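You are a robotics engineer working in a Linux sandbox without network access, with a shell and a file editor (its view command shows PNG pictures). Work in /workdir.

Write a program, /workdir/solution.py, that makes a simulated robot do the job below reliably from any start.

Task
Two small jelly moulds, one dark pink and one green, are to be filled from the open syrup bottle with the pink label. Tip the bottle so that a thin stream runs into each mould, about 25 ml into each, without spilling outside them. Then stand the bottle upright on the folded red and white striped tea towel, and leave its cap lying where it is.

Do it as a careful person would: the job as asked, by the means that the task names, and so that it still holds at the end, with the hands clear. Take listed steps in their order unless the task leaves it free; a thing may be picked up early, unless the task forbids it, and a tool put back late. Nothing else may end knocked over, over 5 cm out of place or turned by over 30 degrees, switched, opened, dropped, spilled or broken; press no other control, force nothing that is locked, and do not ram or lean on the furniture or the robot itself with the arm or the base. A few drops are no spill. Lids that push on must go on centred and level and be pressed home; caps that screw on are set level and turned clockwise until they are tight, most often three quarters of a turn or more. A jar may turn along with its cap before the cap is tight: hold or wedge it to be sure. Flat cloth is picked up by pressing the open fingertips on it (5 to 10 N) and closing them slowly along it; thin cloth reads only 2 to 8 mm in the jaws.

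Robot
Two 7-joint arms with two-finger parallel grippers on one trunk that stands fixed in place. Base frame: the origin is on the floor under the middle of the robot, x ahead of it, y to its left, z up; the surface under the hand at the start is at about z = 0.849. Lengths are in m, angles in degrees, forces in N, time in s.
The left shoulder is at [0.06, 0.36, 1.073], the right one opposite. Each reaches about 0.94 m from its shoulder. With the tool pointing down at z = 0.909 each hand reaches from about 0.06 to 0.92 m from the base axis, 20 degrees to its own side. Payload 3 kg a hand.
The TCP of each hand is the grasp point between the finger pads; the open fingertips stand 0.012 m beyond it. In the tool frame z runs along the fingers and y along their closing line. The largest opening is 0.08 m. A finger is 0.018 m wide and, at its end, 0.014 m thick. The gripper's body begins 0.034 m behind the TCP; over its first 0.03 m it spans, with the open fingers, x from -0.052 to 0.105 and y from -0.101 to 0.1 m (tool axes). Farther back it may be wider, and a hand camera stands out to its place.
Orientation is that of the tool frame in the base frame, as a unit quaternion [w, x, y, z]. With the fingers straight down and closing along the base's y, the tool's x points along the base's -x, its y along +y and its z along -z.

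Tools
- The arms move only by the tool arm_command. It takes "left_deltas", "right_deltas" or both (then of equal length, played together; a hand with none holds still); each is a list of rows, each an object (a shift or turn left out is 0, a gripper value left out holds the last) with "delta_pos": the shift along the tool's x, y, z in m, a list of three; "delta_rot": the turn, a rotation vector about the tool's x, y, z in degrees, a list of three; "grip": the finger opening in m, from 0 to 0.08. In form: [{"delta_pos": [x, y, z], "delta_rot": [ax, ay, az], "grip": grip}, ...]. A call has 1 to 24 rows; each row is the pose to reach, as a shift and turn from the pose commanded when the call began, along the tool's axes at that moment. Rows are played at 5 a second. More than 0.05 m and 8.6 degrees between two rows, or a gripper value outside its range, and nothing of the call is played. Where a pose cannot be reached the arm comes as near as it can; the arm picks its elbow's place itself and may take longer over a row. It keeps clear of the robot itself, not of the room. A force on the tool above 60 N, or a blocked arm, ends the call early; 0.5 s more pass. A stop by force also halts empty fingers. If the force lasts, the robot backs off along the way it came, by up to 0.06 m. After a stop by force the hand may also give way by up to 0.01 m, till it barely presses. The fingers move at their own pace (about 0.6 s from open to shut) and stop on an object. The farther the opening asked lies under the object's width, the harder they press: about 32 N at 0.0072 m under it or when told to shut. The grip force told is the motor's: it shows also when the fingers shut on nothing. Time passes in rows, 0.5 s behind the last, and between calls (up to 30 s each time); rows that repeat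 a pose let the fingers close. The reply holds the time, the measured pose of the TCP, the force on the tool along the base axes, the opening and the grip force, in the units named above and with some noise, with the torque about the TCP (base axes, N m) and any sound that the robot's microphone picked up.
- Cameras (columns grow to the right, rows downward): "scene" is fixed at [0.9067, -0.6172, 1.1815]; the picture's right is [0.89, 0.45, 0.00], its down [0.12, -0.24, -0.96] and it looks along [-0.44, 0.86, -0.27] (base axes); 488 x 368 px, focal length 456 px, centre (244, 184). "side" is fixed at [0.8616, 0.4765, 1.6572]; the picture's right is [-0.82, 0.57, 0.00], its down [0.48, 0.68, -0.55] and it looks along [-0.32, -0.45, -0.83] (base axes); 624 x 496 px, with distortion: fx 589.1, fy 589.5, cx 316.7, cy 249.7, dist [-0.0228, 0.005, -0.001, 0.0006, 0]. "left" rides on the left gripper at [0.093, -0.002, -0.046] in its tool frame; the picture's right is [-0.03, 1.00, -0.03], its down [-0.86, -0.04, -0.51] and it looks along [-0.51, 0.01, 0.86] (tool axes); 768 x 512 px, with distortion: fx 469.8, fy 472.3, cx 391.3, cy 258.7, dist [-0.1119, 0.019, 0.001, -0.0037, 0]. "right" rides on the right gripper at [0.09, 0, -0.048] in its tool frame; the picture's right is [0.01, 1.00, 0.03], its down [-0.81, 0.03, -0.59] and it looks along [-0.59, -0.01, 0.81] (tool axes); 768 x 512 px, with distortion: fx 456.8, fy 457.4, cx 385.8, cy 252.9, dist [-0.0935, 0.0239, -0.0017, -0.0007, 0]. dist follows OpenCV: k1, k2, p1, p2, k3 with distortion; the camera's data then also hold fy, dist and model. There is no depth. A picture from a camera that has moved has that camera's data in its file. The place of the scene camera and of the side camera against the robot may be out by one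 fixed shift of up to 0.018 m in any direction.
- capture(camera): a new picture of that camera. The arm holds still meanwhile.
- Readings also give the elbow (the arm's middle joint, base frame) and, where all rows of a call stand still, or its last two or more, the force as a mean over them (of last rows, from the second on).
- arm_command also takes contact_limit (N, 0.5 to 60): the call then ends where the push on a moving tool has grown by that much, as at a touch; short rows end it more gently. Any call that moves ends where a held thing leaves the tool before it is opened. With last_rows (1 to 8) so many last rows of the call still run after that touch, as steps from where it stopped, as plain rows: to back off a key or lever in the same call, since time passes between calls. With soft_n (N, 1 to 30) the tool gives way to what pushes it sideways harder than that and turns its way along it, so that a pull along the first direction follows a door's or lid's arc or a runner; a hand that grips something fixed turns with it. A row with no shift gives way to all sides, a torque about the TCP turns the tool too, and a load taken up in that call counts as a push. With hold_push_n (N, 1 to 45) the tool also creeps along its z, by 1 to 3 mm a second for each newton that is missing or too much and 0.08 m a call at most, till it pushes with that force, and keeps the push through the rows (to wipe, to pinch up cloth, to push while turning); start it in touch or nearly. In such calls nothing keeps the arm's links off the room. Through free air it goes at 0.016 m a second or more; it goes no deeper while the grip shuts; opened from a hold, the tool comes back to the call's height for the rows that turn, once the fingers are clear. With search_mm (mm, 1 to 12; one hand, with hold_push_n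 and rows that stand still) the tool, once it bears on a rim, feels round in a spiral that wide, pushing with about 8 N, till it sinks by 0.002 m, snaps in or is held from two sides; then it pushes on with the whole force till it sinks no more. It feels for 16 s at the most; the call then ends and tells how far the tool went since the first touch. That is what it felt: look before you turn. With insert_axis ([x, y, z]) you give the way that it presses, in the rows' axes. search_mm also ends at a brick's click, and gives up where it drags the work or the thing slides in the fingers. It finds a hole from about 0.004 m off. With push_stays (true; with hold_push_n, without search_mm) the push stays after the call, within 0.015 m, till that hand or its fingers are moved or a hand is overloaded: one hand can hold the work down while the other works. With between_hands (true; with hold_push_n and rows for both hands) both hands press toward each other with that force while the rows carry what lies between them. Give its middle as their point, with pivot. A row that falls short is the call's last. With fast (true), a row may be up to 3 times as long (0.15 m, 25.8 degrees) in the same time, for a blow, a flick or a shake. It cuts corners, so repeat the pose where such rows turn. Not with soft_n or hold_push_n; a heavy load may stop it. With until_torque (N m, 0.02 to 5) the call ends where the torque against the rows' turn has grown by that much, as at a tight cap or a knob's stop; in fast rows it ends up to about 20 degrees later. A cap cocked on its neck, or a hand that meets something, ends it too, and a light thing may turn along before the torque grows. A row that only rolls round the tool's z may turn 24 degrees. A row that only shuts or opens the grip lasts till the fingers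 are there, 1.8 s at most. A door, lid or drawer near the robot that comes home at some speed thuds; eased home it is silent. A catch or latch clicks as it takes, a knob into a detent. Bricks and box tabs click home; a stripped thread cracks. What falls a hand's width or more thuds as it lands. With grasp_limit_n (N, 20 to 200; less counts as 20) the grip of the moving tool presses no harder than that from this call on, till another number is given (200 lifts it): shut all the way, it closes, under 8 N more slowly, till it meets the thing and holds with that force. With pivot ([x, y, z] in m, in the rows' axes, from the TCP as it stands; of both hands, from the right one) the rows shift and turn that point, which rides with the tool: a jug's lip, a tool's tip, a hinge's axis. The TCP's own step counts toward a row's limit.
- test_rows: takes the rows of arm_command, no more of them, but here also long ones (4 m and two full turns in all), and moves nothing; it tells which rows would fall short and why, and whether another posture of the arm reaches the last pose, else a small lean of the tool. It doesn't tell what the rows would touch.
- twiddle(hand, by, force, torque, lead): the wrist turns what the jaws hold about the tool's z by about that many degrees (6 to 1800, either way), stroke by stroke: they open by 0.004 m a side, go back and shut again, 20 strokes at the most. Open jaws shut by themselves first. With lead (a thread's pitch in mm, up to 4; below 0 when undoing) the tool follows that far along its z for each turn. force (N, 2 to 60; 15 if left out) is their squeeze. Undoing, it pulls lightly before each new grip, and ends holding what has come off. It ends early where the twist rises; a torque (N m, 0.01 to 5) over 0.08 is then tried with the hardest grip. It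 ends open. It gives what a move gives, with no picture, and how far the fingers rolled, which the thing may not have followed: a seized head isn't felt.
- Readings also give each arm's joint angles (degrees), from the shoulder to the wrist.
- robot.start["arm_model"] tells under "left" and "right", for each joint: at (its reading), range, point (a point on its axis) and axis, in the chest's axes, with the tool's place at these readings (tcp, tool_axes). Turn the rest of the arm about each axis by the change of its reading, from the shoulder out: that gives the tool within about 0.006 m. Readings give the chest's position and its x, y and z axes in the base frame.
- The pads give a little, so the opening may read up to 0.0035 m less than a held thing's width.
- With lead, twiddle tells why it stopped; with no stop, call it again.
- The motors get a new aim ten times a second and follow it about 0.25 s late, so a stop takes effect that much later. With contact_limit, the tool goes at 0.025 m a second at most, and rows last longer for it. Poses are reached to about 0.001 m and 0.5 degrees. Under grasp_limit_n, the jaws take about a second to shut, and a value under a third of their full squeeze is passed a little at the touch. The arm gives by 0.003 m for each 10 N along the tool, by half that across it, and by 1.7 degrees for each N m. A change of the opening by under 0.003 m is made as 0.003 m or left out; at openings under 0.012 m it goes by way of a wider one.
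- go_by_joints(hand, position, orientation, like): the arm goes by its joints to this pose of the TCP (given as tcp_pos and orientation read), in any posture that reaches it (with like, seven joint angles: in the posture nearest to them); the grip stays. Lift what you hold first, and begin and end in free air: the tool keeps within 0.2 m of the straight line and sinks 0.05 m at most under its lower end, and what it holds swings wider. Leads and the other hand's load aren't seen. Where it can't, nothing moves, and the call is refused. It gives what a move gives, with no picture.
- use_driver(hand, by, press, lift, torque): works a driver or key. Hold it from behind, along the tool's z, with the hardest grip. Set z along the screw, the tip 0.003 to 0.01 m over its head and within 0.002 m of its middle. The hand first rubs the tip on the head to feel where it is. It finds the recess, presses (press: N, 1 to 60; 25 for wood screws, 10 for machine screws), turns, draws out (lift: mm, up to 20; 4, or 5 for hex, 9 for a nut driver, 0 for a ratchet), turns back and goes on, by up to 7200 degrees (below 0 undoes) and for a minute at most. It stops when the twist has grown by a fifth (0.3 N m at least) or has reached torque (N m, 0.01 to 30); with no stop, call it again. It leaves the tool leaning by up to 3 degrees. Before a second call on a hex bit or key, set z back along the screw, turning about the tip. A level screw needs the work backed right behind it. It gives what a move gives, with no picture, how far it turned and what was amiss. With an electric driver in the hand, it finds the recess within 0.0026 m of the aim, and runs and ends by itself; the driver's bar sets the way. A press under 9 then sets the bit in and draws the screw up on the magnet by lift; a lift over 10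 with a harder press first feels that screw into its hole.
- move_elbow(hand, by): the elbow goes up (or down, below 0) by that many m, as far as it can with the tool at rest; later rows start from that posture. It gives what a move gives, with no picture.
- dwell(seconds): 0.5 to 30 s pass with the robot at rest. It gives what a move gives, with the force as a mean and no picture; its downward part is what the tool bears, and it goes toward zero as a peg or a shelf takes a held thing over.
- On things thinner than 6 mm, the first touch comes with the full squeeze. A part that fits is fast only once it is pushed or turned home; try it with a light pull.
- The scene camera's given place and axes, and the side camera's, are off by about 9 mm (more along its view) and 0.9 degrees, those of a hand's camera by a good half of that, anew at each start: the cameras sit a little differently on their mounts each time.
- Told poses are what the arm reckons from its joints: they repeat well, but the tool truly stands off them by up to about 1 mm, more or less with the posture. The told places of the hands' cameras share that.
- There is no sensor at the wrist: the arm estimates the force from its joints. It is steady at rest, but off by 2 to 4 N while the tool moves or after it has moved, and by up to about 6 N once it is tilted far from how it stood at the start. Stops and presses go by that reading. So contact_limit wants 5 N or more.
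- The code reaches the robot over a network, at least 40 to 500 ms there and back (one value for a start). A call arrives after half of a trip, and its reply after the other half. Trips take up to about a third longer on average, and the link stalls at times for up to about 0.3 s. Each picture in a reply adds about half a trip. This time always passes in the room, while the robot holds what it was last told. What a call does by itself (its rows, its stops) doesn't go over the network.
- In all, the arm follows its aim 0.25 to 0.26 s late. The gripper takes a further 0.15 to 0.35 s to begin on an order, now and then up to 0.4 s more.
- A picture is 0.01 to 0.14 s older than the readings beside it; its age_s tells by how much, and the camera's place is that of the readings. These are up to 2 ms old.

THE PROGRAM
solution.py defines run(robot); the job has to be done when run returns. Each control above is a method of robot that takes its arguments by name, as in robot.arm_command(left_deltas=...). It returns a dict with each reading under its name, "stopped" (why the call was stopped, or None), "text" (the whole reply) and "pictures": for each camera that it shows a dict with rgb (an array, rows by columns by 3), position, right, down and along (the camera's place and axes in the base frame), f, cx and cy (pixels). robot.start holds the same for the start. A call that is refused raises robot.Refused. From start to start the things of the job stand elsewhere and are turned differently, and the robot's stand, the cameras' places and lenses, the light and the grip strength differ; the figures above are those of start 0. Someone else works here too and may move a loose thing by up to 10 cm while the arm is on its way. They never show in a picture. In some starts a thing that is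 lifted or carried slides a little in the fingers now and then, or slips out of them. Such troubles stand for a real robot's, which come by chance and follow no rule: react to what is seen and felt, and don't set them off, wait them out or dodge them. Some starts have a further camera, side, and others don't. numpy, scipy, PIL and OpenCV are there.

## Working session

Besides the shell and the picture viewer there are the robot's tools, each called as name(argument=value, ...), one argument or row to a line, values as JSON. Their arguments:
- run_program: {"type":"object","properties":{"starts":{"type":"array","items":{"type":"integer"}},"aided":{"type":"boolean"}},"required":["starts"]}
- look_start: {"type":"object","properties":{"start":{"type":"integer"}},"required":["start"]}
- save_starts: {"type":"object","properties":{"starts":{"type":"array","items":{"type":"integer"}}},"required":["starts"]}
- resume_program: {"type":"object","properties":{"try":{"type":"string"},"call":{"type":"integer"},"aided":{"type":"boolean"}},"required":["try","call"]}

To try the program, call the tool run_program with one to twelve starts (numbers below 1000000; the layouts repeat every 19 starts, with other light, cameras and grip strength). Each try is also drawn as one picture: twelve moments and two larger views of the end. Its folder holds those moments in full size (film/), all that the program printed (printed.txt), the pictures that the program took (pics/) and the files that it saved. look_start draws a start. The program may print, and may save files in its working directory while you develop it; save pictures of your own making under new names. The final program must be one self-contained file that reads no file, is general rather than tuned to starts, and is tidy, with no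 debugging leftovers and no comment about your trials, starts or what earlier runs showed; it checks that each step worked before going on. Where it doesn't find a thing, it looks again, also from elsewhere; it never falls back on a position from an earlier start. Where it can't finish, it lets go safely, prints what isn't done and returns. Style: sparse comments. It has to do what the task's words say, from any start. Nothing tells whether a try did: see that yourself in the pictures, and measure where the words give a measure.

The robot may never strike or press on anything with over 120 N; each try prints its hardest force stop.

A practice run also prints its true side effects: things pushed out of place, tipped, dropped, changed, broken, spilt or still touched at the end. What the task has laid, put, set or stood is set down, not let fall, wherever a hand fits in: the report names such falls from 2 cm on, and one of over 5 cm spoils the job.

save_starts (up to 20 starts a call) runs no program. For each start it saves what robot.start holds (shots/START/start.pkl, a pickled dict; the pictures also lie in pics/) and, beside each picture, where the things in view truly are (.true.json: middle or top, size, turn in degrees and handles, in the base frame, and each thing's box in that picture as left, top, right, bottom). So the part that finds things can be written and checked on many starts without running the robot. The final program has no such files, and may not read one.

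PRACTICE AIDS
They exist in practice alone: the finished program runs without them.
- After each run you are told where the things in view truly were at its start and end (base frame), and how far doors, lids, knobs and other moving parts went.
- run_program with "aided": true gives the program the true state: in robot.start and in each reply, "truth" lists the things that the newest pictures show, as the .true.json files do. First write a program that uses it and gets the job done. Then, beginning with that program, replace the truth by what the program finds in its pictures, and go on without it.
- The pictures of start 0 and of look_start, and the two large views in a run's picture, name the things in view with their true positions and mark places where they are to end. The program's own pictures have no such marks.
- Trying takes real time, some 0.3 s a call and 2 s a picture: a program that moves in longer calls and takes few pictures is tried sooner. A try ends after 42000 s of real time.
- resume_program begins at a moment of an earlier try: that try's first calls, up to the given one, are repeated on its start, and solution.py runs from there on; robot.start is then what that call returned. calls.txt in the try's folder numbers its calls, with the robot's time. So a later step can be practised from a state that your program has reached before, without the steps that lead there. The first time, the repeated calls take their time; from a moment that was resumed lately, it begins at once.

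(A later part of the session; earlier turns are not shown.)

```bash
cd /workdir && ls && cat build.sh && wc -l p*.py && cat p1_base.py p2_vision.py
```

```text
build.sh
cam.py
crop.py
dev.py
devwrap.py
e1.py
e2.py
e28.pkl
e3.py
e4.py
ed.py
flow.py
gz.py
kin.py
lg.py
mont.py
p1_base.py
p2_vision.py
p3_world.py
p4_arm.py
p5_plan.py
p6_job.py
pics
pours.pkl
runs
shots
solution.py
start0
summ.py
t1.py
t10.py
t11.py
t12.py
t13.py
t14.py
t15.py
t16.py
t17.py
t18.py
t19.py
t2.py
t20.py
t21.py
t22.py
t23.py
t24.py
t25.py
t26.py
t27.py
t3.py
t4.py
t5.py
t6.py
t7.py
t8.py
t9.py
tr.py
v
vl.py
x5.npy
#!/bin/bash
# build.sh final | build.sh dev <dry tilt or 0>
cd /workdir
cat p1_base.py p2_vision.py p3_world.py p4_arm.py p5_plan.py p6_job.py > solution.py
if [ "$1" = dev ]; then echo -e "\n\nDRY = $2" >> solution.py; cat devwrap.py >> solution.py; fi
python3 -c "import solution"
  138 p1_base.py
  283 p2_vision.py
  176 p3_world.py
  123 p4_arm.py
  218 p5_plan.py
  291 p6_job.py
 1229 total
"""Pours 25 ml of syrup into each of two jelly moulds, then stands the bottle on the towel."""
from collections import namedtuple
from contextlib import suppress
from copy import copy
from itertools import product

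import cv2
import numpy as np
from scipy.ndimage import gaussian_filter1d
from scipy.optimize import least_squares
from scipy.spatial import cKDTree
from scipy.spatial.transform import Rotation

HANDS = ("left", "right")
MOULDS = ("pink", "green")
THINGS = ("bottle", *MOULDS, "towel")
UP = np.array([0.0, 0.0, 1.0])

# Nominal shapes as (radius, height) circles; the true scale is measured at run time.
Part = namedtuple("Part", "circles height colour")
RIM_Z, RIM_R, INNER_R, FLOOR_R, DEPTH = 0.0266, 0.0298, 0.029, 0.017, 0.0253
BOTTLE_H, BODY_R, NECK_R, SHOULDER_Z, NECK_Z = 0.188, 0.0284, 0.013, 0.118, 0.161
CUP = ((RIM_R, 0.0), (0.0177, -RIM_Z))
PARTS = {
    "pink": Part(CUP, RIM_Z, (1.0, -1.0, 0.0)),
    "green": Part(CUP, RIM_Z, (-0.6, 1.0, -0.4)),
    "collar": Part(((0.0159, -0.00065), (0.0159, 0.00065)), 0.1715, (2.0, -1.6, 0.0)),
    "label": Part(((BODY_R, -0.038), (BODY_R, 0.038)), 0.0765, (0.5, -0.6, 0.5)),
    "stripe": Part(((BODY_R, 0.0),), 0.1112, (-1.0, -1.0, 2.0)),
}
BODY = ((BODY_R, 0.0), (BODY_R, SHOULDER_Z), (NECK_R, 0.158))
NECK = ((NECK_R, 0.155), (NECK_R, BOTTLE_H))
COLLAR = ((0.016, 0.170), (0.016, 0.173))
TOWEL_R, TOWEL_H = 0.08, 0.010  # its height under the bottle's weight

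# The robot's hull: gripper balls as (x, y, z, radius), forearm balls as (back, aside, radius).
GRIPPER = np.array([(0, y, z, 0.03) for y in (-0.073, -0.028, 0.028, 0.073) for z in (-0.062, -0.095)]
                   + [(-0.033, 0, -0.056, 0.021), (0.102, 0, -0.06, 0.028)]
                   + [(0, y, z, 0.012) for y in (-0.046, 0.046) for z in (-0.02, 0.002)])
FOREARM = ((0.29, 0, 0.066), (0.22, 0, 0.066), (0.16, 0.06, 0.048), (0.08, 0.09, 0.04), (0, 0.075, 0.06))
STRAIGHTEST_ELBOW = 36
OPEN, MAX_ROWS = 0.08, 24

DOSE, SQUEEZE = 25.0, 45
CARRY_GAP, POUR_GAP, LIP_GAP = 0.048, 0.026, 0.022
HEADROOM = 0.69  # kept free under wall cupboards, above the counter
# Places to search from, as (ahead, outward, outward yaw) from a hand's home.
SURVEY = ((0.24, -0.2, -10), (-0.02, 0.02, 55), (0.1, -0.26, -70), (0.22, 0.08, 25), (0.34, -0.32, -30), (0.14, 0, 95))


class Setback(Exception):
    """A step didn't work out; the job is planned anew."""


class GiveUp(Exception):
    """The job can't be finished."""


def unit(v):
    v = np.asarray(v, float)
    return v / np.maximum(np.linalg.norm(v, axis=-1, keepdims=True), 1e-12)


def heading(degrees):
    a = np.radians(degrees)
    return np.array([np.cos(a), np.sin(a), 0.0])


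def bearing(v):
    return np.degrees(np.arctan2(v[1], v[0]))


def flat_distance(a, b):
    return np.linalg.norm(np.asarray(a)[..., :2] - np.asarray(b)[..., :2], axis=-1)


def rotation(rotvec):
    return Rotation.from_rotvec(rotvec).as_matrix()


def rotvec_of(matrix):
    return Rotation.from_matrix(matrix).as_rotvec()


def pose(position, axes):
    matrix = np.eye(4)
    matrix[:3, :3], matrix[:3, 3] = axes, position
    return matrix


def shifted(matrix, by):
    return pose(matrix[:3, 3] + by, matrix[:3, :3])


def apply(matrix, points):
    return np.asarray(points) @ matrix[:3, :3].T + matrix[:3, 3]


def tool_axes(azimuth, pitch=0.0):
    """Fingers along azimuth with the camera on top, then pitched down."""
    c, s = np.cos(np.radians(pitch)), np.sin(np.radians(pitch))
    x, z = UP * c + heading(azimuth) * s, heading(azimuth) * c - UP * s
    return np.column_stack([x, np.cross(z, x), z])


def change(a, b):
    """Shift and rotation vector, in base axes, that lead from poses a to poses b."""
    return b[..., :3, 3] - a[..., :3, 3], rotvec_of(b[..., :3, :3] @ a[..., :3, :3].mT)


def changed(a, shifts, turns):
    poses = np.tile(np.eye(4), (len(shifts), 1, 1))
    poses[:, :3, :3], poses[:, :3, 3] = rotation(turns) @ a[..., :3, :3], a[..., :3, 3] + shifts
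    return poses


def leading(a, b, fractions):
    return changed(a, *(np.outer(fractions, part) for part in change(a, b)))


def row_count(a, b):
    """Distance between two poses, in rows at full pace."""
    shift, turn = change(a, b)
    return max(np.linalg.norm(shift) / 0.045, np.degrees(np.linalg.norm(turn)) / 8)


def across(axis):
    first = unit(np.cross(axis, np.eye(3)[np.abs(axis).argmin()]))
    return first, np.cross(axis, first)


def revolve(circles, axis=UP, count=48):
    angles = np.linspace(0, 2 * np.pi, count, endpoint=False)[:, None]
    first, second = across(axis)
    spokes = np.cos(angles) * first + np.sin(angles) * second
    return np.vstack([radius * spokes + height * axis for radius, height in circles])


class View:
    """A hand camera's picture, its lens, and the pixels that the hand itself hides."""

    def __init__(self, picture, hand, fix):
        self.hand = hand
        rgb = np.asarray(picture["rgb"], np.float32)
        sparse = rgb[::6, ::6].reshape(-1, 3) + 6
        self.rgb = rgb / np.median(sparse / sparse[:, 1:2], axis=0)
        self.smooth = cv2.GaussianBlur(self.rgb, (0, 0), 1.2)
        self.hidden = np.zeros(rgb.shape[:2], np.uint8)
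        self.focal = np.array([picture["f"], picture.get("fy", picture["f"])], float)
        self.centre = np.array([picture["cx"], picture["cy"]], float)
        self.dist = np.array(picture.get("dist", np.zeros(5)), float)
        self.told_position = np.array(picture["position"], float)
        self.told_axes = Rotation.from_matrix([picture[k] for k in ("right", "down", "along")]).as_matrix()
        self.correct(fix)

    def correct(self, fix):
        self.position = self.told_position + fix[:3] @ self.told_axes
        self.axes = rotation(fix[3:]) @ self.told_axes

    def pixels(self, points):
        local = (np.asarray(points) - self.position) @ self.axes.T
        depth = np.maximum(local[..., 2], 1e-3)
        x, y = local[..., 0] / depth, local[..., 1] / depth
        k1, k2, p1, p2, k3 = self.dist
        r2 = np.minimum(x * x + y * y, 2.5)
        gain = 1 + r2 * (k1 + r2 * (k2 + r2 * k3))
        a, b = np.clip(x, -2, 2), np.clip(y, -2, 2)
        u = x * gain + 2 * p1 * a * b + p2 * (r2 + 2 * a * a)
        v = y * gain + 2 * p2 * a * b + p1 * (r2 + 2 * b * b)
        return np.clip(np.stack([u, v], -1) * self.focal + self.centre, -2e4, 2e4)

    def rays(self, pixels):
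        plain = (np.reshape(pixels, (-1, 1, 2)) - self.centre) / self.focal
        plain = cv2.undistortPoints(plain, np.eye(3), self.dist)[:, 0]
        return unit(np.column_stack([plain, np.ones(len(plain))]) @ self.axes)

    def hide(self, points, margin):
        """Masks the convex solid spanned by points, grown by margin."""
        grown = (np.asarray(points)[:, None] + margin * np.vstack([np.eye(3), -np.eye(3)])).reshape(-1, 3)
        cv2.fillConvexPoly(self.hidden, cv2.convexHull(np.int32(self.pixels(grown))), 1)

    def without_bottle(self, foot, axis, scale, margin):
        view = copy(self)
        view.hidden = self.hidden.copy()
        for circles in (BODY, NECK, COLLAR):
            points = foot + scale * revolve(circles, axis)
            if ((points - self.position) @ self.axes[2]).min() > 0.005:
                view.hide(points, margin)
        return view

    def shows(self, pixels, border=3):
        height, width = self.hidden.shape
        u, v = np.int32(pixels[..., 0] + 0.5), np.int32(pixels[..., 1] + 0.5)
        inside = (u >= border) & (v >= border) & (u < width - border) & (v < height - border)
        return inside & (self.hidden[np.clip(v, 0, height - 1), np.clip(u, 0, width - 1)] == 0)

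    def chroma(self):
        """Logarithms of red over green and of blue over green."""
        logs = np.log(self.smooth + 6)
        return logs[..., 0] - logs[..., 1], logs[..., 2] - logs[..., 1]

    def plane(self, z, step, reach):
        """A grid on the level plane z that covers the picture, out to reach."""
        height, width = self.hidden.shape
        rays = self.rays(list(product(np.linspace(0, width, 7), np.linspace(0, height, 5))))
        spots = rays[:, :2] * (self.position[2] - z) / np.maximum(-rays[:, 2:], 0.02)
        spots *= np.minimum(1, reach / np.maximum(np.linalg.norm(spots, axis=1, keepdims=True), 1e-6))
        low, high = self.position[:2] + spots.min(0) - 0.03, self.position[:2] + spots.max(0) + 0.03
        x, y = np.meshgrid(np.arange(low[0], high[0], step), np.arange(low[1], high[1], step))
        return np.stack([x, y, np.full_like(x, z)], -1)


def sample(image, pixels):
    return cv2.remap(image, np.float32(pixels), None, cv2.INTER_LINEAR, borderMode=cv2.BORDER_REPLICATE)


def disc(radius):
    return cv2.getStructuringElement(cv2.MORPH_ELLIPSE, (2 * round(radius) + 1,) * 2)


def silhouette(view, points, count):
    """Points spread along the outline of a convex solid, their pixels and outward normals."""
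    pixels = view.pixels(points)
    hull = cv2.convexHull(np.float32(pixels), returnPoints=False)[:, 0]
    hull = np.append(hull, hull[0])
    length = np.append(0, np.cumsum(np.linalg.norm(np.diff(pixels[hull], axis=0), axis=1) + 1e-9))
    at = np.interp(np.linspace(0, length[-1], count, endpoint=False), length, np.arange(len(hull)))
    a, b, part = hull[at.astype(int)], hull[at.astype(int) + 1], (at % 1)[:, None]
    outline = points[a] * (1 - part) + points[b] * part
    spots = view.pixels(outline)
    normals = unit((pixels[b] - pixels[a])[:, ::-1] * [1, -1])
    return outline, spots, normals * np.sign(((spots - spots.mean(0)) * normals).sum(1))[:, None]


def find_edges(view, spots, normals, colour, reach):
    """Along each normal: where the colour drops most, and by how much."""
    offsets = np.arange(-reach - 3, reach + 3.01, 0.5)
    lines = spots[:, None] + normals[:, None] * offsets[:, None]
    along = normals[:, None, ::-1] * [1, -1]
    rgb = np.mean([sample(view.rgb, lines + k * along) for k in (-1.5, 0, 1.5)], axis=0)
    outside = rgb[:, -3:].mean(1) + 3
    profile = rgb / np.clip(np.median(outside / outside[:, 1:2], axis=0), 0.85, 1.15) @ colour
    if reach > 3:
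        profile = np.minimum(profile, np.percentile(profile[:, :len(offsets) // 2].max(1), 40))
    drop = -gaussian_filter1d(profile, 1.6 if reach <= 3 else 2.6, axis=1, order=1)
    best = (drop[:, 6:-6] * np.exp(-0.3 * (offsets[6:-6] / reach) ** 2)).argmax(1) + 6
    before, peak, after = (drop[np.arange(len(best)), best + k] for k in (-1, 0, 1))
    fine = np.clip(0.5 * (after - before) / np.maximum(2 * peak - before - after, 1e-6), -0.5, 0.5)
    return offsets[best] + 0.5 * fine, 6 * peak


Fit = namedtuple("Fit", "centre axis scale quality share information")


def fit_part(view, name, centre, scale, slack, axis=UP):
    """Moves a part's outline onto the picture's edges; None if too little of it is in view."""
    part, centre = PARTS[name], np.array(centre, float)
    per_metre = view.focal[0] / np.linalg.norm(centre - view.position)
    tolerance = max(0.8, 0.0003 * per_metre)
    damping = (2 * tolerance * per_metre / (30 * view.focal[0])) ** 2
    count = int(np.clip(1.6 * part.circles[0][0] * per_metre, 96, 240))
    reach, passes = slack * per_metre, []
    while reach > 3.5 * tolerance:
        passes.append(reach)
        reach *= 0.55
    for reach in passes + [3 * tolerance] * 3:
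        if (centre - view.position) @ view.axes[2] < 0.025:
            return None
        points, spots, normals = silhouette(view, centre + scale * revolve(part.circles, axis), count)
        shown = view.shows(spots, 5)
        if shown.sum() < 8:
            return None
        points, spots, normals = points[shown], spots[shown], normals[shown]
        offsets, contrast = find_edges(view, spots, normals, part.colour, reach)
        jacobian = np.column_stack([((view.pixels(points + m) - spots) * normals).sum(1) * 10 for m in np.eye(3) * 1e-4])
        trust = np.clip(contrast / max(np.percentile(contrast, 60), 4), 0, 1) ** 2
        step = np.zeros(3)
        for width in np.geomspace(reach, max(reach / 5, 0.7 * tolerance), 6):
            weights = trust / (1 + ((offsets - jacobian @ step) / width) ** 2) ** 2
            normal = (jacobian.T * weights) @ jacobian
            step = np.linalg.solve(normal + damping * np.eye(3), (jacobian.T * weights) @ offsets)
        centre = centre + step[:3] * 1e-3
    good = (np.abs(offsets - jacobian @ step) < tolerance) & (contrast > 4)
    return Fit(centre, axis, scale, good.mean(), shown.mean(), normal * 1e5 / tolerance ** 2)


def mould_guesses(view, name, scale):
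    """Rim centres suggested by patches of the mould's colour, ranged by their size."""
    red, blue = view.chroma()
    if name == "pink":
        excess = view.smooth[..., 0] - view.smooth[..., 1]
        mask = (red > 0.28) & (blue > -0.1 * red) & (excess > np.maximum(10, 0.3 * cv2.dilate(excess, disc(7))))
    else:
        mask = (red < -0.17) & (blue < -0.04) & (red + blue < -0.3)
    mask = cv2.morphologyEx(np.uint8(mask), cv2.MORPH_OPEN, disc(1))
    guesses = []
    for contour in cv2.findContours(mask, cv2.RETR_EXTERNAL, cv2.CHAIN_APPROX_SIMPLE)[0]:
        hull = cv2.convexHull(contour)
        if cv2.contourArea(contour) < max(200, 0.45 * cv2.contourArea(hull)):
            continue
        rays = view.rays(hull)
        a, b = np.unravel_index((rays @ rays.T).argmin(), (len(rays),) * 2)
        sides = cv2.minAreaRect(hull)[1]
        if min(sides) > 0.4 * max(sides):
            distance = 2 * RIM_R * scale / np.linalg.norm(rays[a] - rays[b])
            guesses.append(view.position + unit(rays[a] + rays[b]) * distance)
    return guesses


def collar_guesses(view, z, scale):
    """Centres of the most ring-like bright marks at the collar's height."""
    if view.position[2] < z + 0.06:
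        return []
    step = 0.0012
    grid = view.plane(z, step, 2 * (view.position[2] - z))
    pixels = view.pixels(grid)
    light = cv2.GaussianBlur(np.log(sample(view.rgb[..., 0], pixels) + 10), (0, 0), 0.6)
    padded = np.pad(light, 20, mode="edge")
    score = np.zeros_like(light)
    for angle in range(0, 360, 15):
        shifts = (20 + np.int32(np.round(heading(angle)[:2] * r * scale / step)) for r in (0.0095, 0.0143, 0.019))
        inner, ring, outer = (padded[v:v + len(light), u:u + light.shape[1]] for u, v in shifts)
        score += np.clip(ring - np.maximum(inner, outer), -0.05, 0.15) / 24
    score[~view.shows(pixels)] = 0
    peaks = (score > 0.035) & (score >= cv2.dilate(score, disc(8)))
    return list(grid[peaks][np.argsort(-score[peaks])[:3]])


def find_towel(view, z, scale, expected=None):
    """Middle of the red and white striped patch; None unless most of it is in view."""
    step = 0.003
    grid = view.plane(z, step, min(0.9, 3.5 * (view.position[2] - z)))
    pixels = view.pixels(grid)
    shown = view.shows(pixels)
    logs = np.log(sample(view.rgb, pixels) + 6)
    redness = logs[..., 0] - logs[..., 1]
    red = (redness > 0.38) & (logs[..., 2] - logs[..., 1] > -0.7 * redness) & shown
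    patch = cv2.morphologyEx(np.uint8(red), cv2.MORPH_CLOSE, disc(5)) > 0
    white = patch & ~red & shown & (logs[..., 1] > cv2.erode(logs[..., 1], disc(4)) + 0.55)
    patch &= cv2.dilate(np.uint8(white), disc(9)) > 0
    kernel = np.float32(disc(TOWEL_R * scale / step))

    def share(mask):
        return cv2.filter2D(np.float32(mask), -1, kernel / kernel.sum(), borderType=cv2.BORDER_CONSTANT)

    cloth, bare = share(patch & shown), share(~patch & shown)
    score = np.where((share(white) > 0.12 * cloth) & (share(red) > 0.35 * cloth) & (cloth > 0.3), cloth - bare, -1.0)
    if expected is not None:
        score -= 0.8 * np.minimum(flat_distance(grid, expected), 0.05)
    best = np.unravel_index(score.argmax(), score.shape)
    if score[best] < 0.22 or bare[best] > 0.3 * cloth[best] or cloth[best] + bare[best] < 0.6:
        return None
    return grid[score > score[best] - 0.01].mean(0)


def roughness(view, spot, radius):
    """Strongest edge on the counter around a spot; None if that isn't all in view."""
    step = 0.004
    inside = disc(radius / step) > 0
    x, y = (np.indices(inside.shape) - len(inside) // 2) * step
    pixels = view.pixels(spot + np.stack([x, y, 0 * x], -1))
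    if not view.shows(pixels)[inside].all():
        return None
    logs = np.log(cv2.GaussianBlur(sample(view.smooth, pixels), (0, 0), 1.5) + 10)
    return np.hypot(*np.gradient(logs, axis=(0, 1)))[inside].max()


def syrup_volume(view, rim, scale):
    """Millilitres in a mould, from where its inner wall turns dark red; None if out of sight."""
    heights = np.arange(-0.004, DEPTH - 0.0012, 0.0002)
    radii = FLOOR_R + (INNER_R - FLOOR_R) * np.maximum(heights, 0) / DEPTH + np.minimum(heights, 0)
    wall = revolve(list(zip(radii, np.maximum(heights, 0) - DEPTH)), count=90).reshape(len(heights), 90, 3)
    wall = rim + scale * wall[::-1].transpose(1, 0, 2)
    heights = heights[::-1]
    pixels = view.pixels(wall)
    at_rim = wall + (view.position - wall) * ((rim[2] - wall[..., 2]) / (view.position[2] - wall[..., 2]))[..., None]
    shown = view.shows(pixels) & (flat_distance(at_rim, rim) < INNER_R * scale - 0.2 * (rim[2] - wall[..., 2]))
    depths = np.cumprod(shown, axis=1).sum(1)
    if (depths > 25).sum() < 5:
        return None
    rgb = gaussian_filter1d(sample(view.rgb, pixels), 1.2, axis=1) + 6
    levels, reddening = np.full(len(rgb), -1.0), np.zeros(len(rgb))
    for i in np.flatnonzero(depths > 25):
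        red, green = rgb[i, :depths[i], :2].T
        redness, above = np.log(red / green), np.maximum(np.arange(depths[i]) - 14, 0)
        wet = (green < 0.62 * green[above]) & (redness > redness[above] + 0.2)
        if wet.any():
            dry = above[wet.argmax()]
            darkest = green[dry:wet.argmax() + 9].min()
            edge = dry + (green[dry:] < 0.5 * (green[dry] + darkest)).argmax()
            levels[i], reddening[i] = heights[edge] + 0.0001, redness[edge:edge + 10].max() - redness[above[edge]]
    agree = np.abs(levels[:, None] - levels) < 0.0012
    support = np.where(levels > -1, agree.sum(1), 0)
    best = support.argmax()
    if support[best] < max(3, 0.25 * ((depths > 25) & (heights[depths - 1] < levels[best] - 0.001)).sum()):
        return 0.0
    # Syrup that beads off the wall shows a deep red edge, a little below its level.
    beaded = np.median(reddening[agree[best]]) > 0.42
    height = max(np.median(levels[agree[best]]) + 0.0016 * beaded, 0.002)
    radius = FLOOR_R + (INNER_R - FLOOR_R) * height / DEPTH
    return 1e6 * scale ** 3 * np.pi * height / 3 * (FLOOR_R ** 2 + FLOOR_R * radius + radius ** 2)


def find_held(view, expected, scale):
    """Pose of the bottle in the fingers, from its label's stripe and its collar; None if they aren't made out."""
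    low, high = (PARTS[part].height * scale for part in ("stripe", "collar"))
    for swing, aside, slide in product((0, -6, 6, -12, 12, -18, 18), (0, -6, 6), (0, -6, -12, 6, -18, -24)):
        axes = expected[:3, :3] @ rotation([0, np.radians(swing), 0])
        stripe = fit_part(view, "stripe", apply(expected, [low + slide / 1e3, 0, aside / 1e3]), scale, 0.004, axes[:, 0])
        if stripe is None or stripe.quality < 0.42:
            continue
        found = pose(stripe.centre - low * axes[:, 0], axes)
        if np.linalg.norm((found - expected)[:3, 3]) < 0.0025:
            return expected
        centre = apply(found, [high, 0, 0])
        collar = fit_part(view, "collar", centre, scale, 0.003, axes[:, 0])
        if collar is None or collar.quality < 0.3 or np.linalg.norm(collar.centre - centre) > 0.0042:
            continue
        if stripe.quality + collar.quality > (1.5 if swing else 1.0):
            return found
    return None
```

```bash
cd /workdir && cat p3_world.py p4_arm.py
```

```text
Sighting = namedtuple("Sighting", "camera position axes offset weight height base spot")


class World:
    """Where things stand, solved together with the counter's height and the cameras' mounting errors."""

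    def __init__(self):
        self.fixes = dict(zip(HANDS, np.zeros((2, 6))))
        self.table, self.scale, self.towel = None, 1.0, None
        self.sightings, self.spots, self.spot_of = [], np.zeros((0, 2)), {}
        self.bases, self.overviews = dict.fromkeys(THINGS, 0.0), []

    def known(self):
        return set(self.spot_of) | ({"towel"} if self.towel is not None else set())

    def place(self, thing):
        if thing == "towel":
            return np.append(self.towel[:2], self.table + TOWEL_H * self.scale)
        return np.append(self.spots[self.spot_of[thing]], self.table + self.bases[thing])

    def level(self, thing, part):
        return self.table + self.bases[thing] + PARTS[part].height * self.scale

    def centre(self, thing, part):
        return np.append(self.place(thing)[:2], self.level(thing, part))

    def rim(self, name):
        return self.centre(name, name)

    def free_radius(self):
        """How far from the robot the room is taken to be free of walls."""
        return max([0.98] + [np.hypot(*self.place(thing)[:2]) + 0.07 for thing in self.known()])

    def misfits(self, values):
        seen = Sighting(*map(np.array, zip(*self.sightings)))
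        fixes, (table, scale) = values[:12].reshape(2, 6)[seen.camera], values[12:14]
        centres = np.column_stack([values[14:].reshape(-1, 2)[seen.spot], table + seen.base + scale * seen.height])
        local = seen.axes @ (centres - seen.position)[..., None] - fixes[:, :3, None]
        return (seen.weight @ (rotation(fixes[:, 3:]) @ local / scale - seen.offset[..., None]))[..., 0]

    def solve(self):
        """Fits all sightings at once; gives the newest one's misfit in standard deviations."""
        def residuals(values):
            misfits = self.misfits(values)
            size = (misfits ** 2).sum(1, keepdims=True) / 6 + 1e-9
            priors = [values[:12] / np.tile(np.repeat([0.004, 0.007], 3), 2), [(values[13] - 1) / 0.04]]
            return np.concatenate([(misfits * np.sqrt(np.log1p(size) / size)).ravel(), *priors, (values - guess)[14:]])

        guess = np.concatenate([*self.fixes.values(), [self.table, self.scale], self.spots.ravel()])
        values = least_squares(residuals, guess, method="lm", ftol=1e-4).x
        self.fixes = dict(zip(HANDS, values[:12].reshape(2, 6)))
        self.table, self.scale, self.spots = values[12], values[13], values[14:].reshape(-1, 2)
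        return np.linalg.norm(self.misfits(values)[-1])

    def record(self, thing, part, fit, view):
        offset = view.axes @ (fit.centre - view.position)
        spread = np.linalg.inv(view.axes @ fit.information @ view.axes.T + 100 * np.eye(3))
        spread += (0.0004 ** 2 + 0.001 ** 2 * (offset @ offset)) * np.eye(3) + 0.012 ** 2 * np.outer(offset, offset)
        sighting = Sighting(HANDS.index(view.hand), view.told_position, view.told_axes, offset / fit.scale,
                            np.linalg.inv(np.linalg.cholesky(spread)), PARTS[part].height, self.bases[thing],
                            self.spot_of.get(thing))
        if self.table is None:
            self.table = fit.centre[2] - sighting.height
        self.sightings.append(sighting)
        if sighting.spot is None or flat_distance(fit.centre, self.place(thing)) > 0.04 or self.solve() > 5:
            self.spot_of[thing] = len(self.spots)
            self.sightings[-1] = sighting._replace(spot=len(self.spots))
            self.spots = np.vstack([self.spots, fit.centre[:2]])
            self.solve()

    def plausible(self, thing, part, fit, view, quality, share):
        if fit is None or fit.quality < quality or fit.share < share or np.hypot(*fit.centre[:2]) > 1.25:
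            return False
        if self.table is None:
            return fit.quality > 0.7 and fit.share > 0.95 and 0.15 < view.position[2] - fit.centre[2] < 0.65
        if thing in self.spot_of and flat_distance(fit.centre, self.place(thing)) > 0.3:
            return False
        return abs(fit.centre[2] - self.level(thing, part)) < 0.012 + 0.05 * (view.position[2] - self.table)

    def expected(self, thing, part, fit, quality=0.65):
        if fit is None or thing not in self.spot_of or fit.quality < quality or fit.share < 0.3:
            return False
        return np.linalg.norm(fit.centre - self.centre(thing, part)) < 0.012

    def sight_mould(self, view, name):
        guesses = mould_guesses(view, name, self.scale) + ([self.rim(name)] if name in self.spot_of else [])
        fits = [fit for fit in (fit_part(view, name, guess, self.scale, 0.008) for guess in guesses)
                if self.plausible(name, name, fit, view, 0.6, 0.5) or self.expected(name, name, fit)]
        if fits:
            self.record(name, name, max(fits, key=lambda fit: fit.quality), view)
        return bool(fits)

    def sight_bottle(self, view):
        """One part is proof enough where the bottle is expected; elsewhere it takes collar and label."""
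        known = "bottle" in self.spot_of
        if known:
            fits = {part: fit_part(view, part, self.centre("bottle", part), self.scale, 0.006)
                    for part in ("label", "collar", "stripe")}
            there = any(self.expected("bottle", part, fits[part], 0.48) for part in ("label", "stripe"))
            sharp = [part for part in ("label", "collar") if self.expected("bottle", part, fits[part])]
            for part in sharp:
                self.record("bottle", part, fits[part], view)
            if there or sharp:
                return True
        for centre in collar_guesses(view, self.level("bottle", "collar"), self.scale):
            collar = fit_part(view, "collar", centre, self.scale, 0.003)
            label = fit_part(view, "label", np.append(centre[:2], self.level("bottle", "label")), self.scale, 0.01)
            if not self.plausible("bottle", "collar", collar, view, 0.45, 0.5):
                continue
            if self.plausible("bottle", "label", label, view, 0.35, 0.3) and flat_distance(label.centre, centre) < 0.035:
                self.record("bottle", "label", label, view)
            elif not known or collar.quality < 0.75 or flat_distance(centre, self.place("bottle")) > 0.03:
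                continue
            self.record("bottle", "collar", collar, view)
            return True
        return False

    def sight_towel(self, view):
        found = find_towel(view, self.table + TOWEL_H * self.scale, self.scale, self.towel)
        if found is not None:
            self.towel = found
        return found is not None

    def notice(self, view, things, bottle_stands=True):
        """Takes in which of the things the view shows, and gives those."""
        seen = set()
        for thing in THINGS:
            if thing not in things or (self.table is None and thing not in MOULDS):
                continue
            view.correct(self.fixes[view.hand])
            clear = view
            if bottle_stands and "bottle" in self.spot_of:
                clear = view.without_bottle(self.place("bottle"), UP, self.scale, 0.003)
            if thing in MOULDS:
                there = self.sight_mould(clear, thing)
            else:
                there = self.sight_bottle(view) if thing == "bottle" else self.sight_towel(clear)
            if there:
                seen.add(thing)
        return seen

    def ground(self, point):
        """The point on the counter, or on the towel, below a point."""
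        on_towel = flat_distance(point, self.towel) < TOWEL_R * self.scale
        return np.append(point[:2], self.table + TOWEL_H * self.scale * on_towel)

    def expect_bottle(self, foot):
        self.spot_of["bottle"], self.bases["bottle"] = len(self.spots), foot[2] - self.table
        self.spots = np.vstack([self.spots, foot[:2]])

    def room_at(self, spot):
        moulds = [flat_distance(spot, self.place(name)) - RIM_R for name in MOULDS]
        return min(*moulds, flat_distance(spot, self.towel) - 0.06)

    def bare_spots(self, shoulders):
        """Free places on the counter, the handiest for both arms first."""
        places = np.array([self.place(thing) for thing in THINGS])
        outline = cv2.convexHull(np.float32(np.vstack([self.spots, places[:, :2]])))
        low, high = outline[:, 0].min(0) - 0.08, outline[:, 0].max(0) + 0.08
        ranked = []
        for x, y in product(np.arange(low[0], high[0], 0.03), np.arange(low[1], high[1], 0.03)):
            spot = np.array([x, y, self.table])
            outside = -cv2.pointPolygonTest(outline, (float(x), float(y)), True)
            if outside > 0.1 or self.room_at(spot) < 0.1:
                continue
            edges = [roughness(view, spot, max(outside, 0.065)) for view in self.overviews]
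            edges = [edge for edge in edges if edge is not None]
            if edges and np.mean(edges) < 0.1:
                ranked.append((flat_distance(shoulders, spot).max() + 0.3 * max(outside, 0) + np.mean(edges), x, y))
        spots = []
        for _, x, y in sorted(ranked):
            if all(flat_distance((x, y), spot) > 0.07 for spot in spots):
                spots.append(np.array([x, y, self.table]))
        return spots[:4]


class Chain:
    """One arm's kinematics and its hull of balls, for many postures at once."""

    def __init__(self, start, hand):
        model = start["arm_model"][hand]
        chest = pose(start["chest position"], np.transpose(start["chest axes"]))
        self.rest = np.radians(model["at"])
        self.low, self.high = np.radians(model["range"]).T
        self.low[3] = max(self.low[3], np.radians(STRAIGHTEST_ELBOW))
        self.points, self.axes = apply(chest, model["point"]), unit(model["axis"] @ chest[:3, :3].T)
        self.tool = chest @ pose(model["tcp"], np.transpose(model["tool_axes"]))
        self.tool[:3, :3] = rotation(rotvec_of(self.tool[:3, :3]))
        self.twists = np.zeros((7, 4, 4))
        self.twists[:, :3, :3] = np.cross(np.eye(3), self.axes[:, None])
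        self.twists[:, :3, 3] = np.cross(self.points, self.axes)
        self.links, self.centres, self.radii = map(np.array, zip(*self.hull()))

    def hull(self):
        """Balls as (link, centre, radius) in the rest posture."""
        at, axis, out = self.points, self.axes, self.tool[:3, 2]
        upper, fore = unit(at[2] - at[0]), axis[4] * np.sign(axis[4] @ (at[4] - at[3]))
        balls = [(2, at[0] + d * upper, 0.07) for d in (0.11, 0.22)]
        balls += [(3, at[3] + d * axis[3], 0.064) for d in (-0.055, 0.055)]
        balls += [(4, at[4] - d * fore + e * axis[5], r) for d, e, r in FOREARM]
        balls += [(5, at[4], 0.058)] + [(5, at[6] - d * out, 0.055) for d in (0.132, 0.087, 0.037)]
        return balls + [(6, apply(self.tool, ball[:3]), ball[3]) for ball in GRIPPER]

    def frames(self, joints):
        angles = (joints - self.rest)[..., None, None]
        frames = np.eye(4) + np.sin(angles) * self.twists + (1 - np.cos(angles)) * (self.twists @ self.twists)
        for j in range(1, 7):
            frames[:, j] = frames[:, j - 1] @ frames[:, j]
        return frames

    def balls(self, frames):
        frames = frames[:, self.links, :3]
        return np.einsum("nkab,kb->nka", frames[..., :3], self.centres) + frames[..., 3]

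    def towards(self, joints, frames, goals):
        """One least-motion step of the joints towards the tool poses, as the robot makes it."""
        tools = frames[:, 6] @ self.tool
        points = np.einsum("njab,jb->nja", frames[..., :3, :3], self.points) + frames[..., :3, 3]
        axes = np.einsum("njab,jb->nja", frames[..., :3, :3], self.axes)
        columns = np.concatenate([np.cross(axes, tools[:, None, :3, 3] - points), 0.3 * axes], axis=2)
        turn = 0.5 * np.cross(tools[:, :3, :3], goals[:, :3, :3], axis=1).sum(2)
        error = np.hstack([goals[:, :3, 3] - tools[:, :3, 3], 0.3 * turn])[..., None]
        return joints + (columns @ np.linalg.solve(columns.mT @ columns + 1e-5 * np.eye(6), error))[..., 0]


class Arm:
    """Moves one arm through tool poses given in the base frame."""

    def __init__(self, robot, hand):
        self.robot, self.hand, self.reading = robot, hand, robot.start
        self.side = 1 if hand == "left" else -1
        self.chain = Chain(robot.start, hand)
        self.shoulder = self.chain.points[0]
        self.home = pose(self.shoulder + [0.30, 0.16 * self.side, 0.125], tool_axes(180, 90))
        self.aim = self.tool()
        view = View(robot.start["pictures"][hand], hand, np.zeros(6))
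        self.camera = np.linalg.inv(self.aim) @ pose(view.position, view.axes.T)
        # Grip just high enough for the camera to see the mould under the lip.
        top = view.rays([view.centre[0], 0])[0] @ self.aim[:3, :3]
        self.grip_z = np.clip(BOTTLE_H - 0.003 - self.camera[0, 3] - 0.09 * top[0] / top[2], 0.096, 0.110)
        self.hold = None  # the bottle's pose in the tool frame while it is held
        self.width = 0.0

    def read(self, name):
        return self.reading[f"{self.hand}_{name}"]

    def tool(self):
        return pose(self.read("tcp_pos"), Rotation.from_quat(np.roll(self.read("orientation"), -1)).as_matrix())

    def joints(self):
        return np.radians([self.read("joint angles")])

    def play(self, poses, grip=None, **options):
        """Plays the poses as rows, split where too far apart; False if the arm was stopped or fell short."""
        rows = [self.aim]
        for goal in poses:
            rows += list(leading(rows[-1], goal, np.linspace(0, 1, int(row_count(rows[-1], goal)) + 2)[1:]))
        for first in range(1, len(rows), MAX_ROWS):
            batch = rows[first:first + MAX_ROWS]
            deltas = [{"delta_pos": delta[:3, 3].tolist(), "delta_rot": np.degrees(rotvec_of(delta[:3, :3])).tolist()}
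                      for delta in np.linalg.inv(self.aim) @ batch]
            if grip is not None:
                deltas[0]["grip"] = grip
            self.reading = self.robot.arm_command(**{f"{self.hand}_deltas": deltas}, **options)
            arrived = not self.reading["stopped"] and row_count(batch[-1], self.tool()) < 0.4
            self.aim = batch[-1] if arrived else self.tool()
            self.check_hold()
            if not arrived:
                return False
        return True

    def check_hold(self):
        """Fingers that have closed further are round the neck, or empty."""
        if self.hold is not None and self.read("opening") < self.width - 0.004:
            self.width = self.read("opening")
            self.hold = pose([-NECK_Z, 0, 0], np.eye(3)) if self.width > NECK_R else None
            raise Setback("the bottle slipped")

    def glide(self, goal, pace=1.0):
        """Goes straight to a pose, easing in and out of each call."""
        count = int(1.5 * row_count(self.aim, goal) / pace) + 2
        calls = -(-count // MAX_ROWS)
        even = np.linspace(0, 1, -(-count // calls) + 1)[1:]
        eased = np.concatenate([call + even ** 2 * (3 - 2 * even) for call in range(calls)]) / calls
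        if not self.play(leading(self.aim, goal, eased)):
            raise Setback(f"the {self.hand} arm was held up")

    def grip(self, opening, **options):
        self.play([self.aim] * 4, opening, **options)

    def view(self, world, picture=None):
        picture = picture or self.robot.capture(camera=self.hand)["pictures"][self.hand]
        view, inner = View(picture, self.hand, world.fixes[self.hand]), self.read("opening") / 2 - 0.002
        outline = ((inner, 0.012), (inner + 0.016, 0.012), (inner, -0.04), (inner + 0.03, -0.04))
        for side in (-1, 1):
            view.hide(apply(self.tool(), [(x, side * y, z) for x in (-0.011, 0.011) for y, z in outline]), 0.004)
        return view
```

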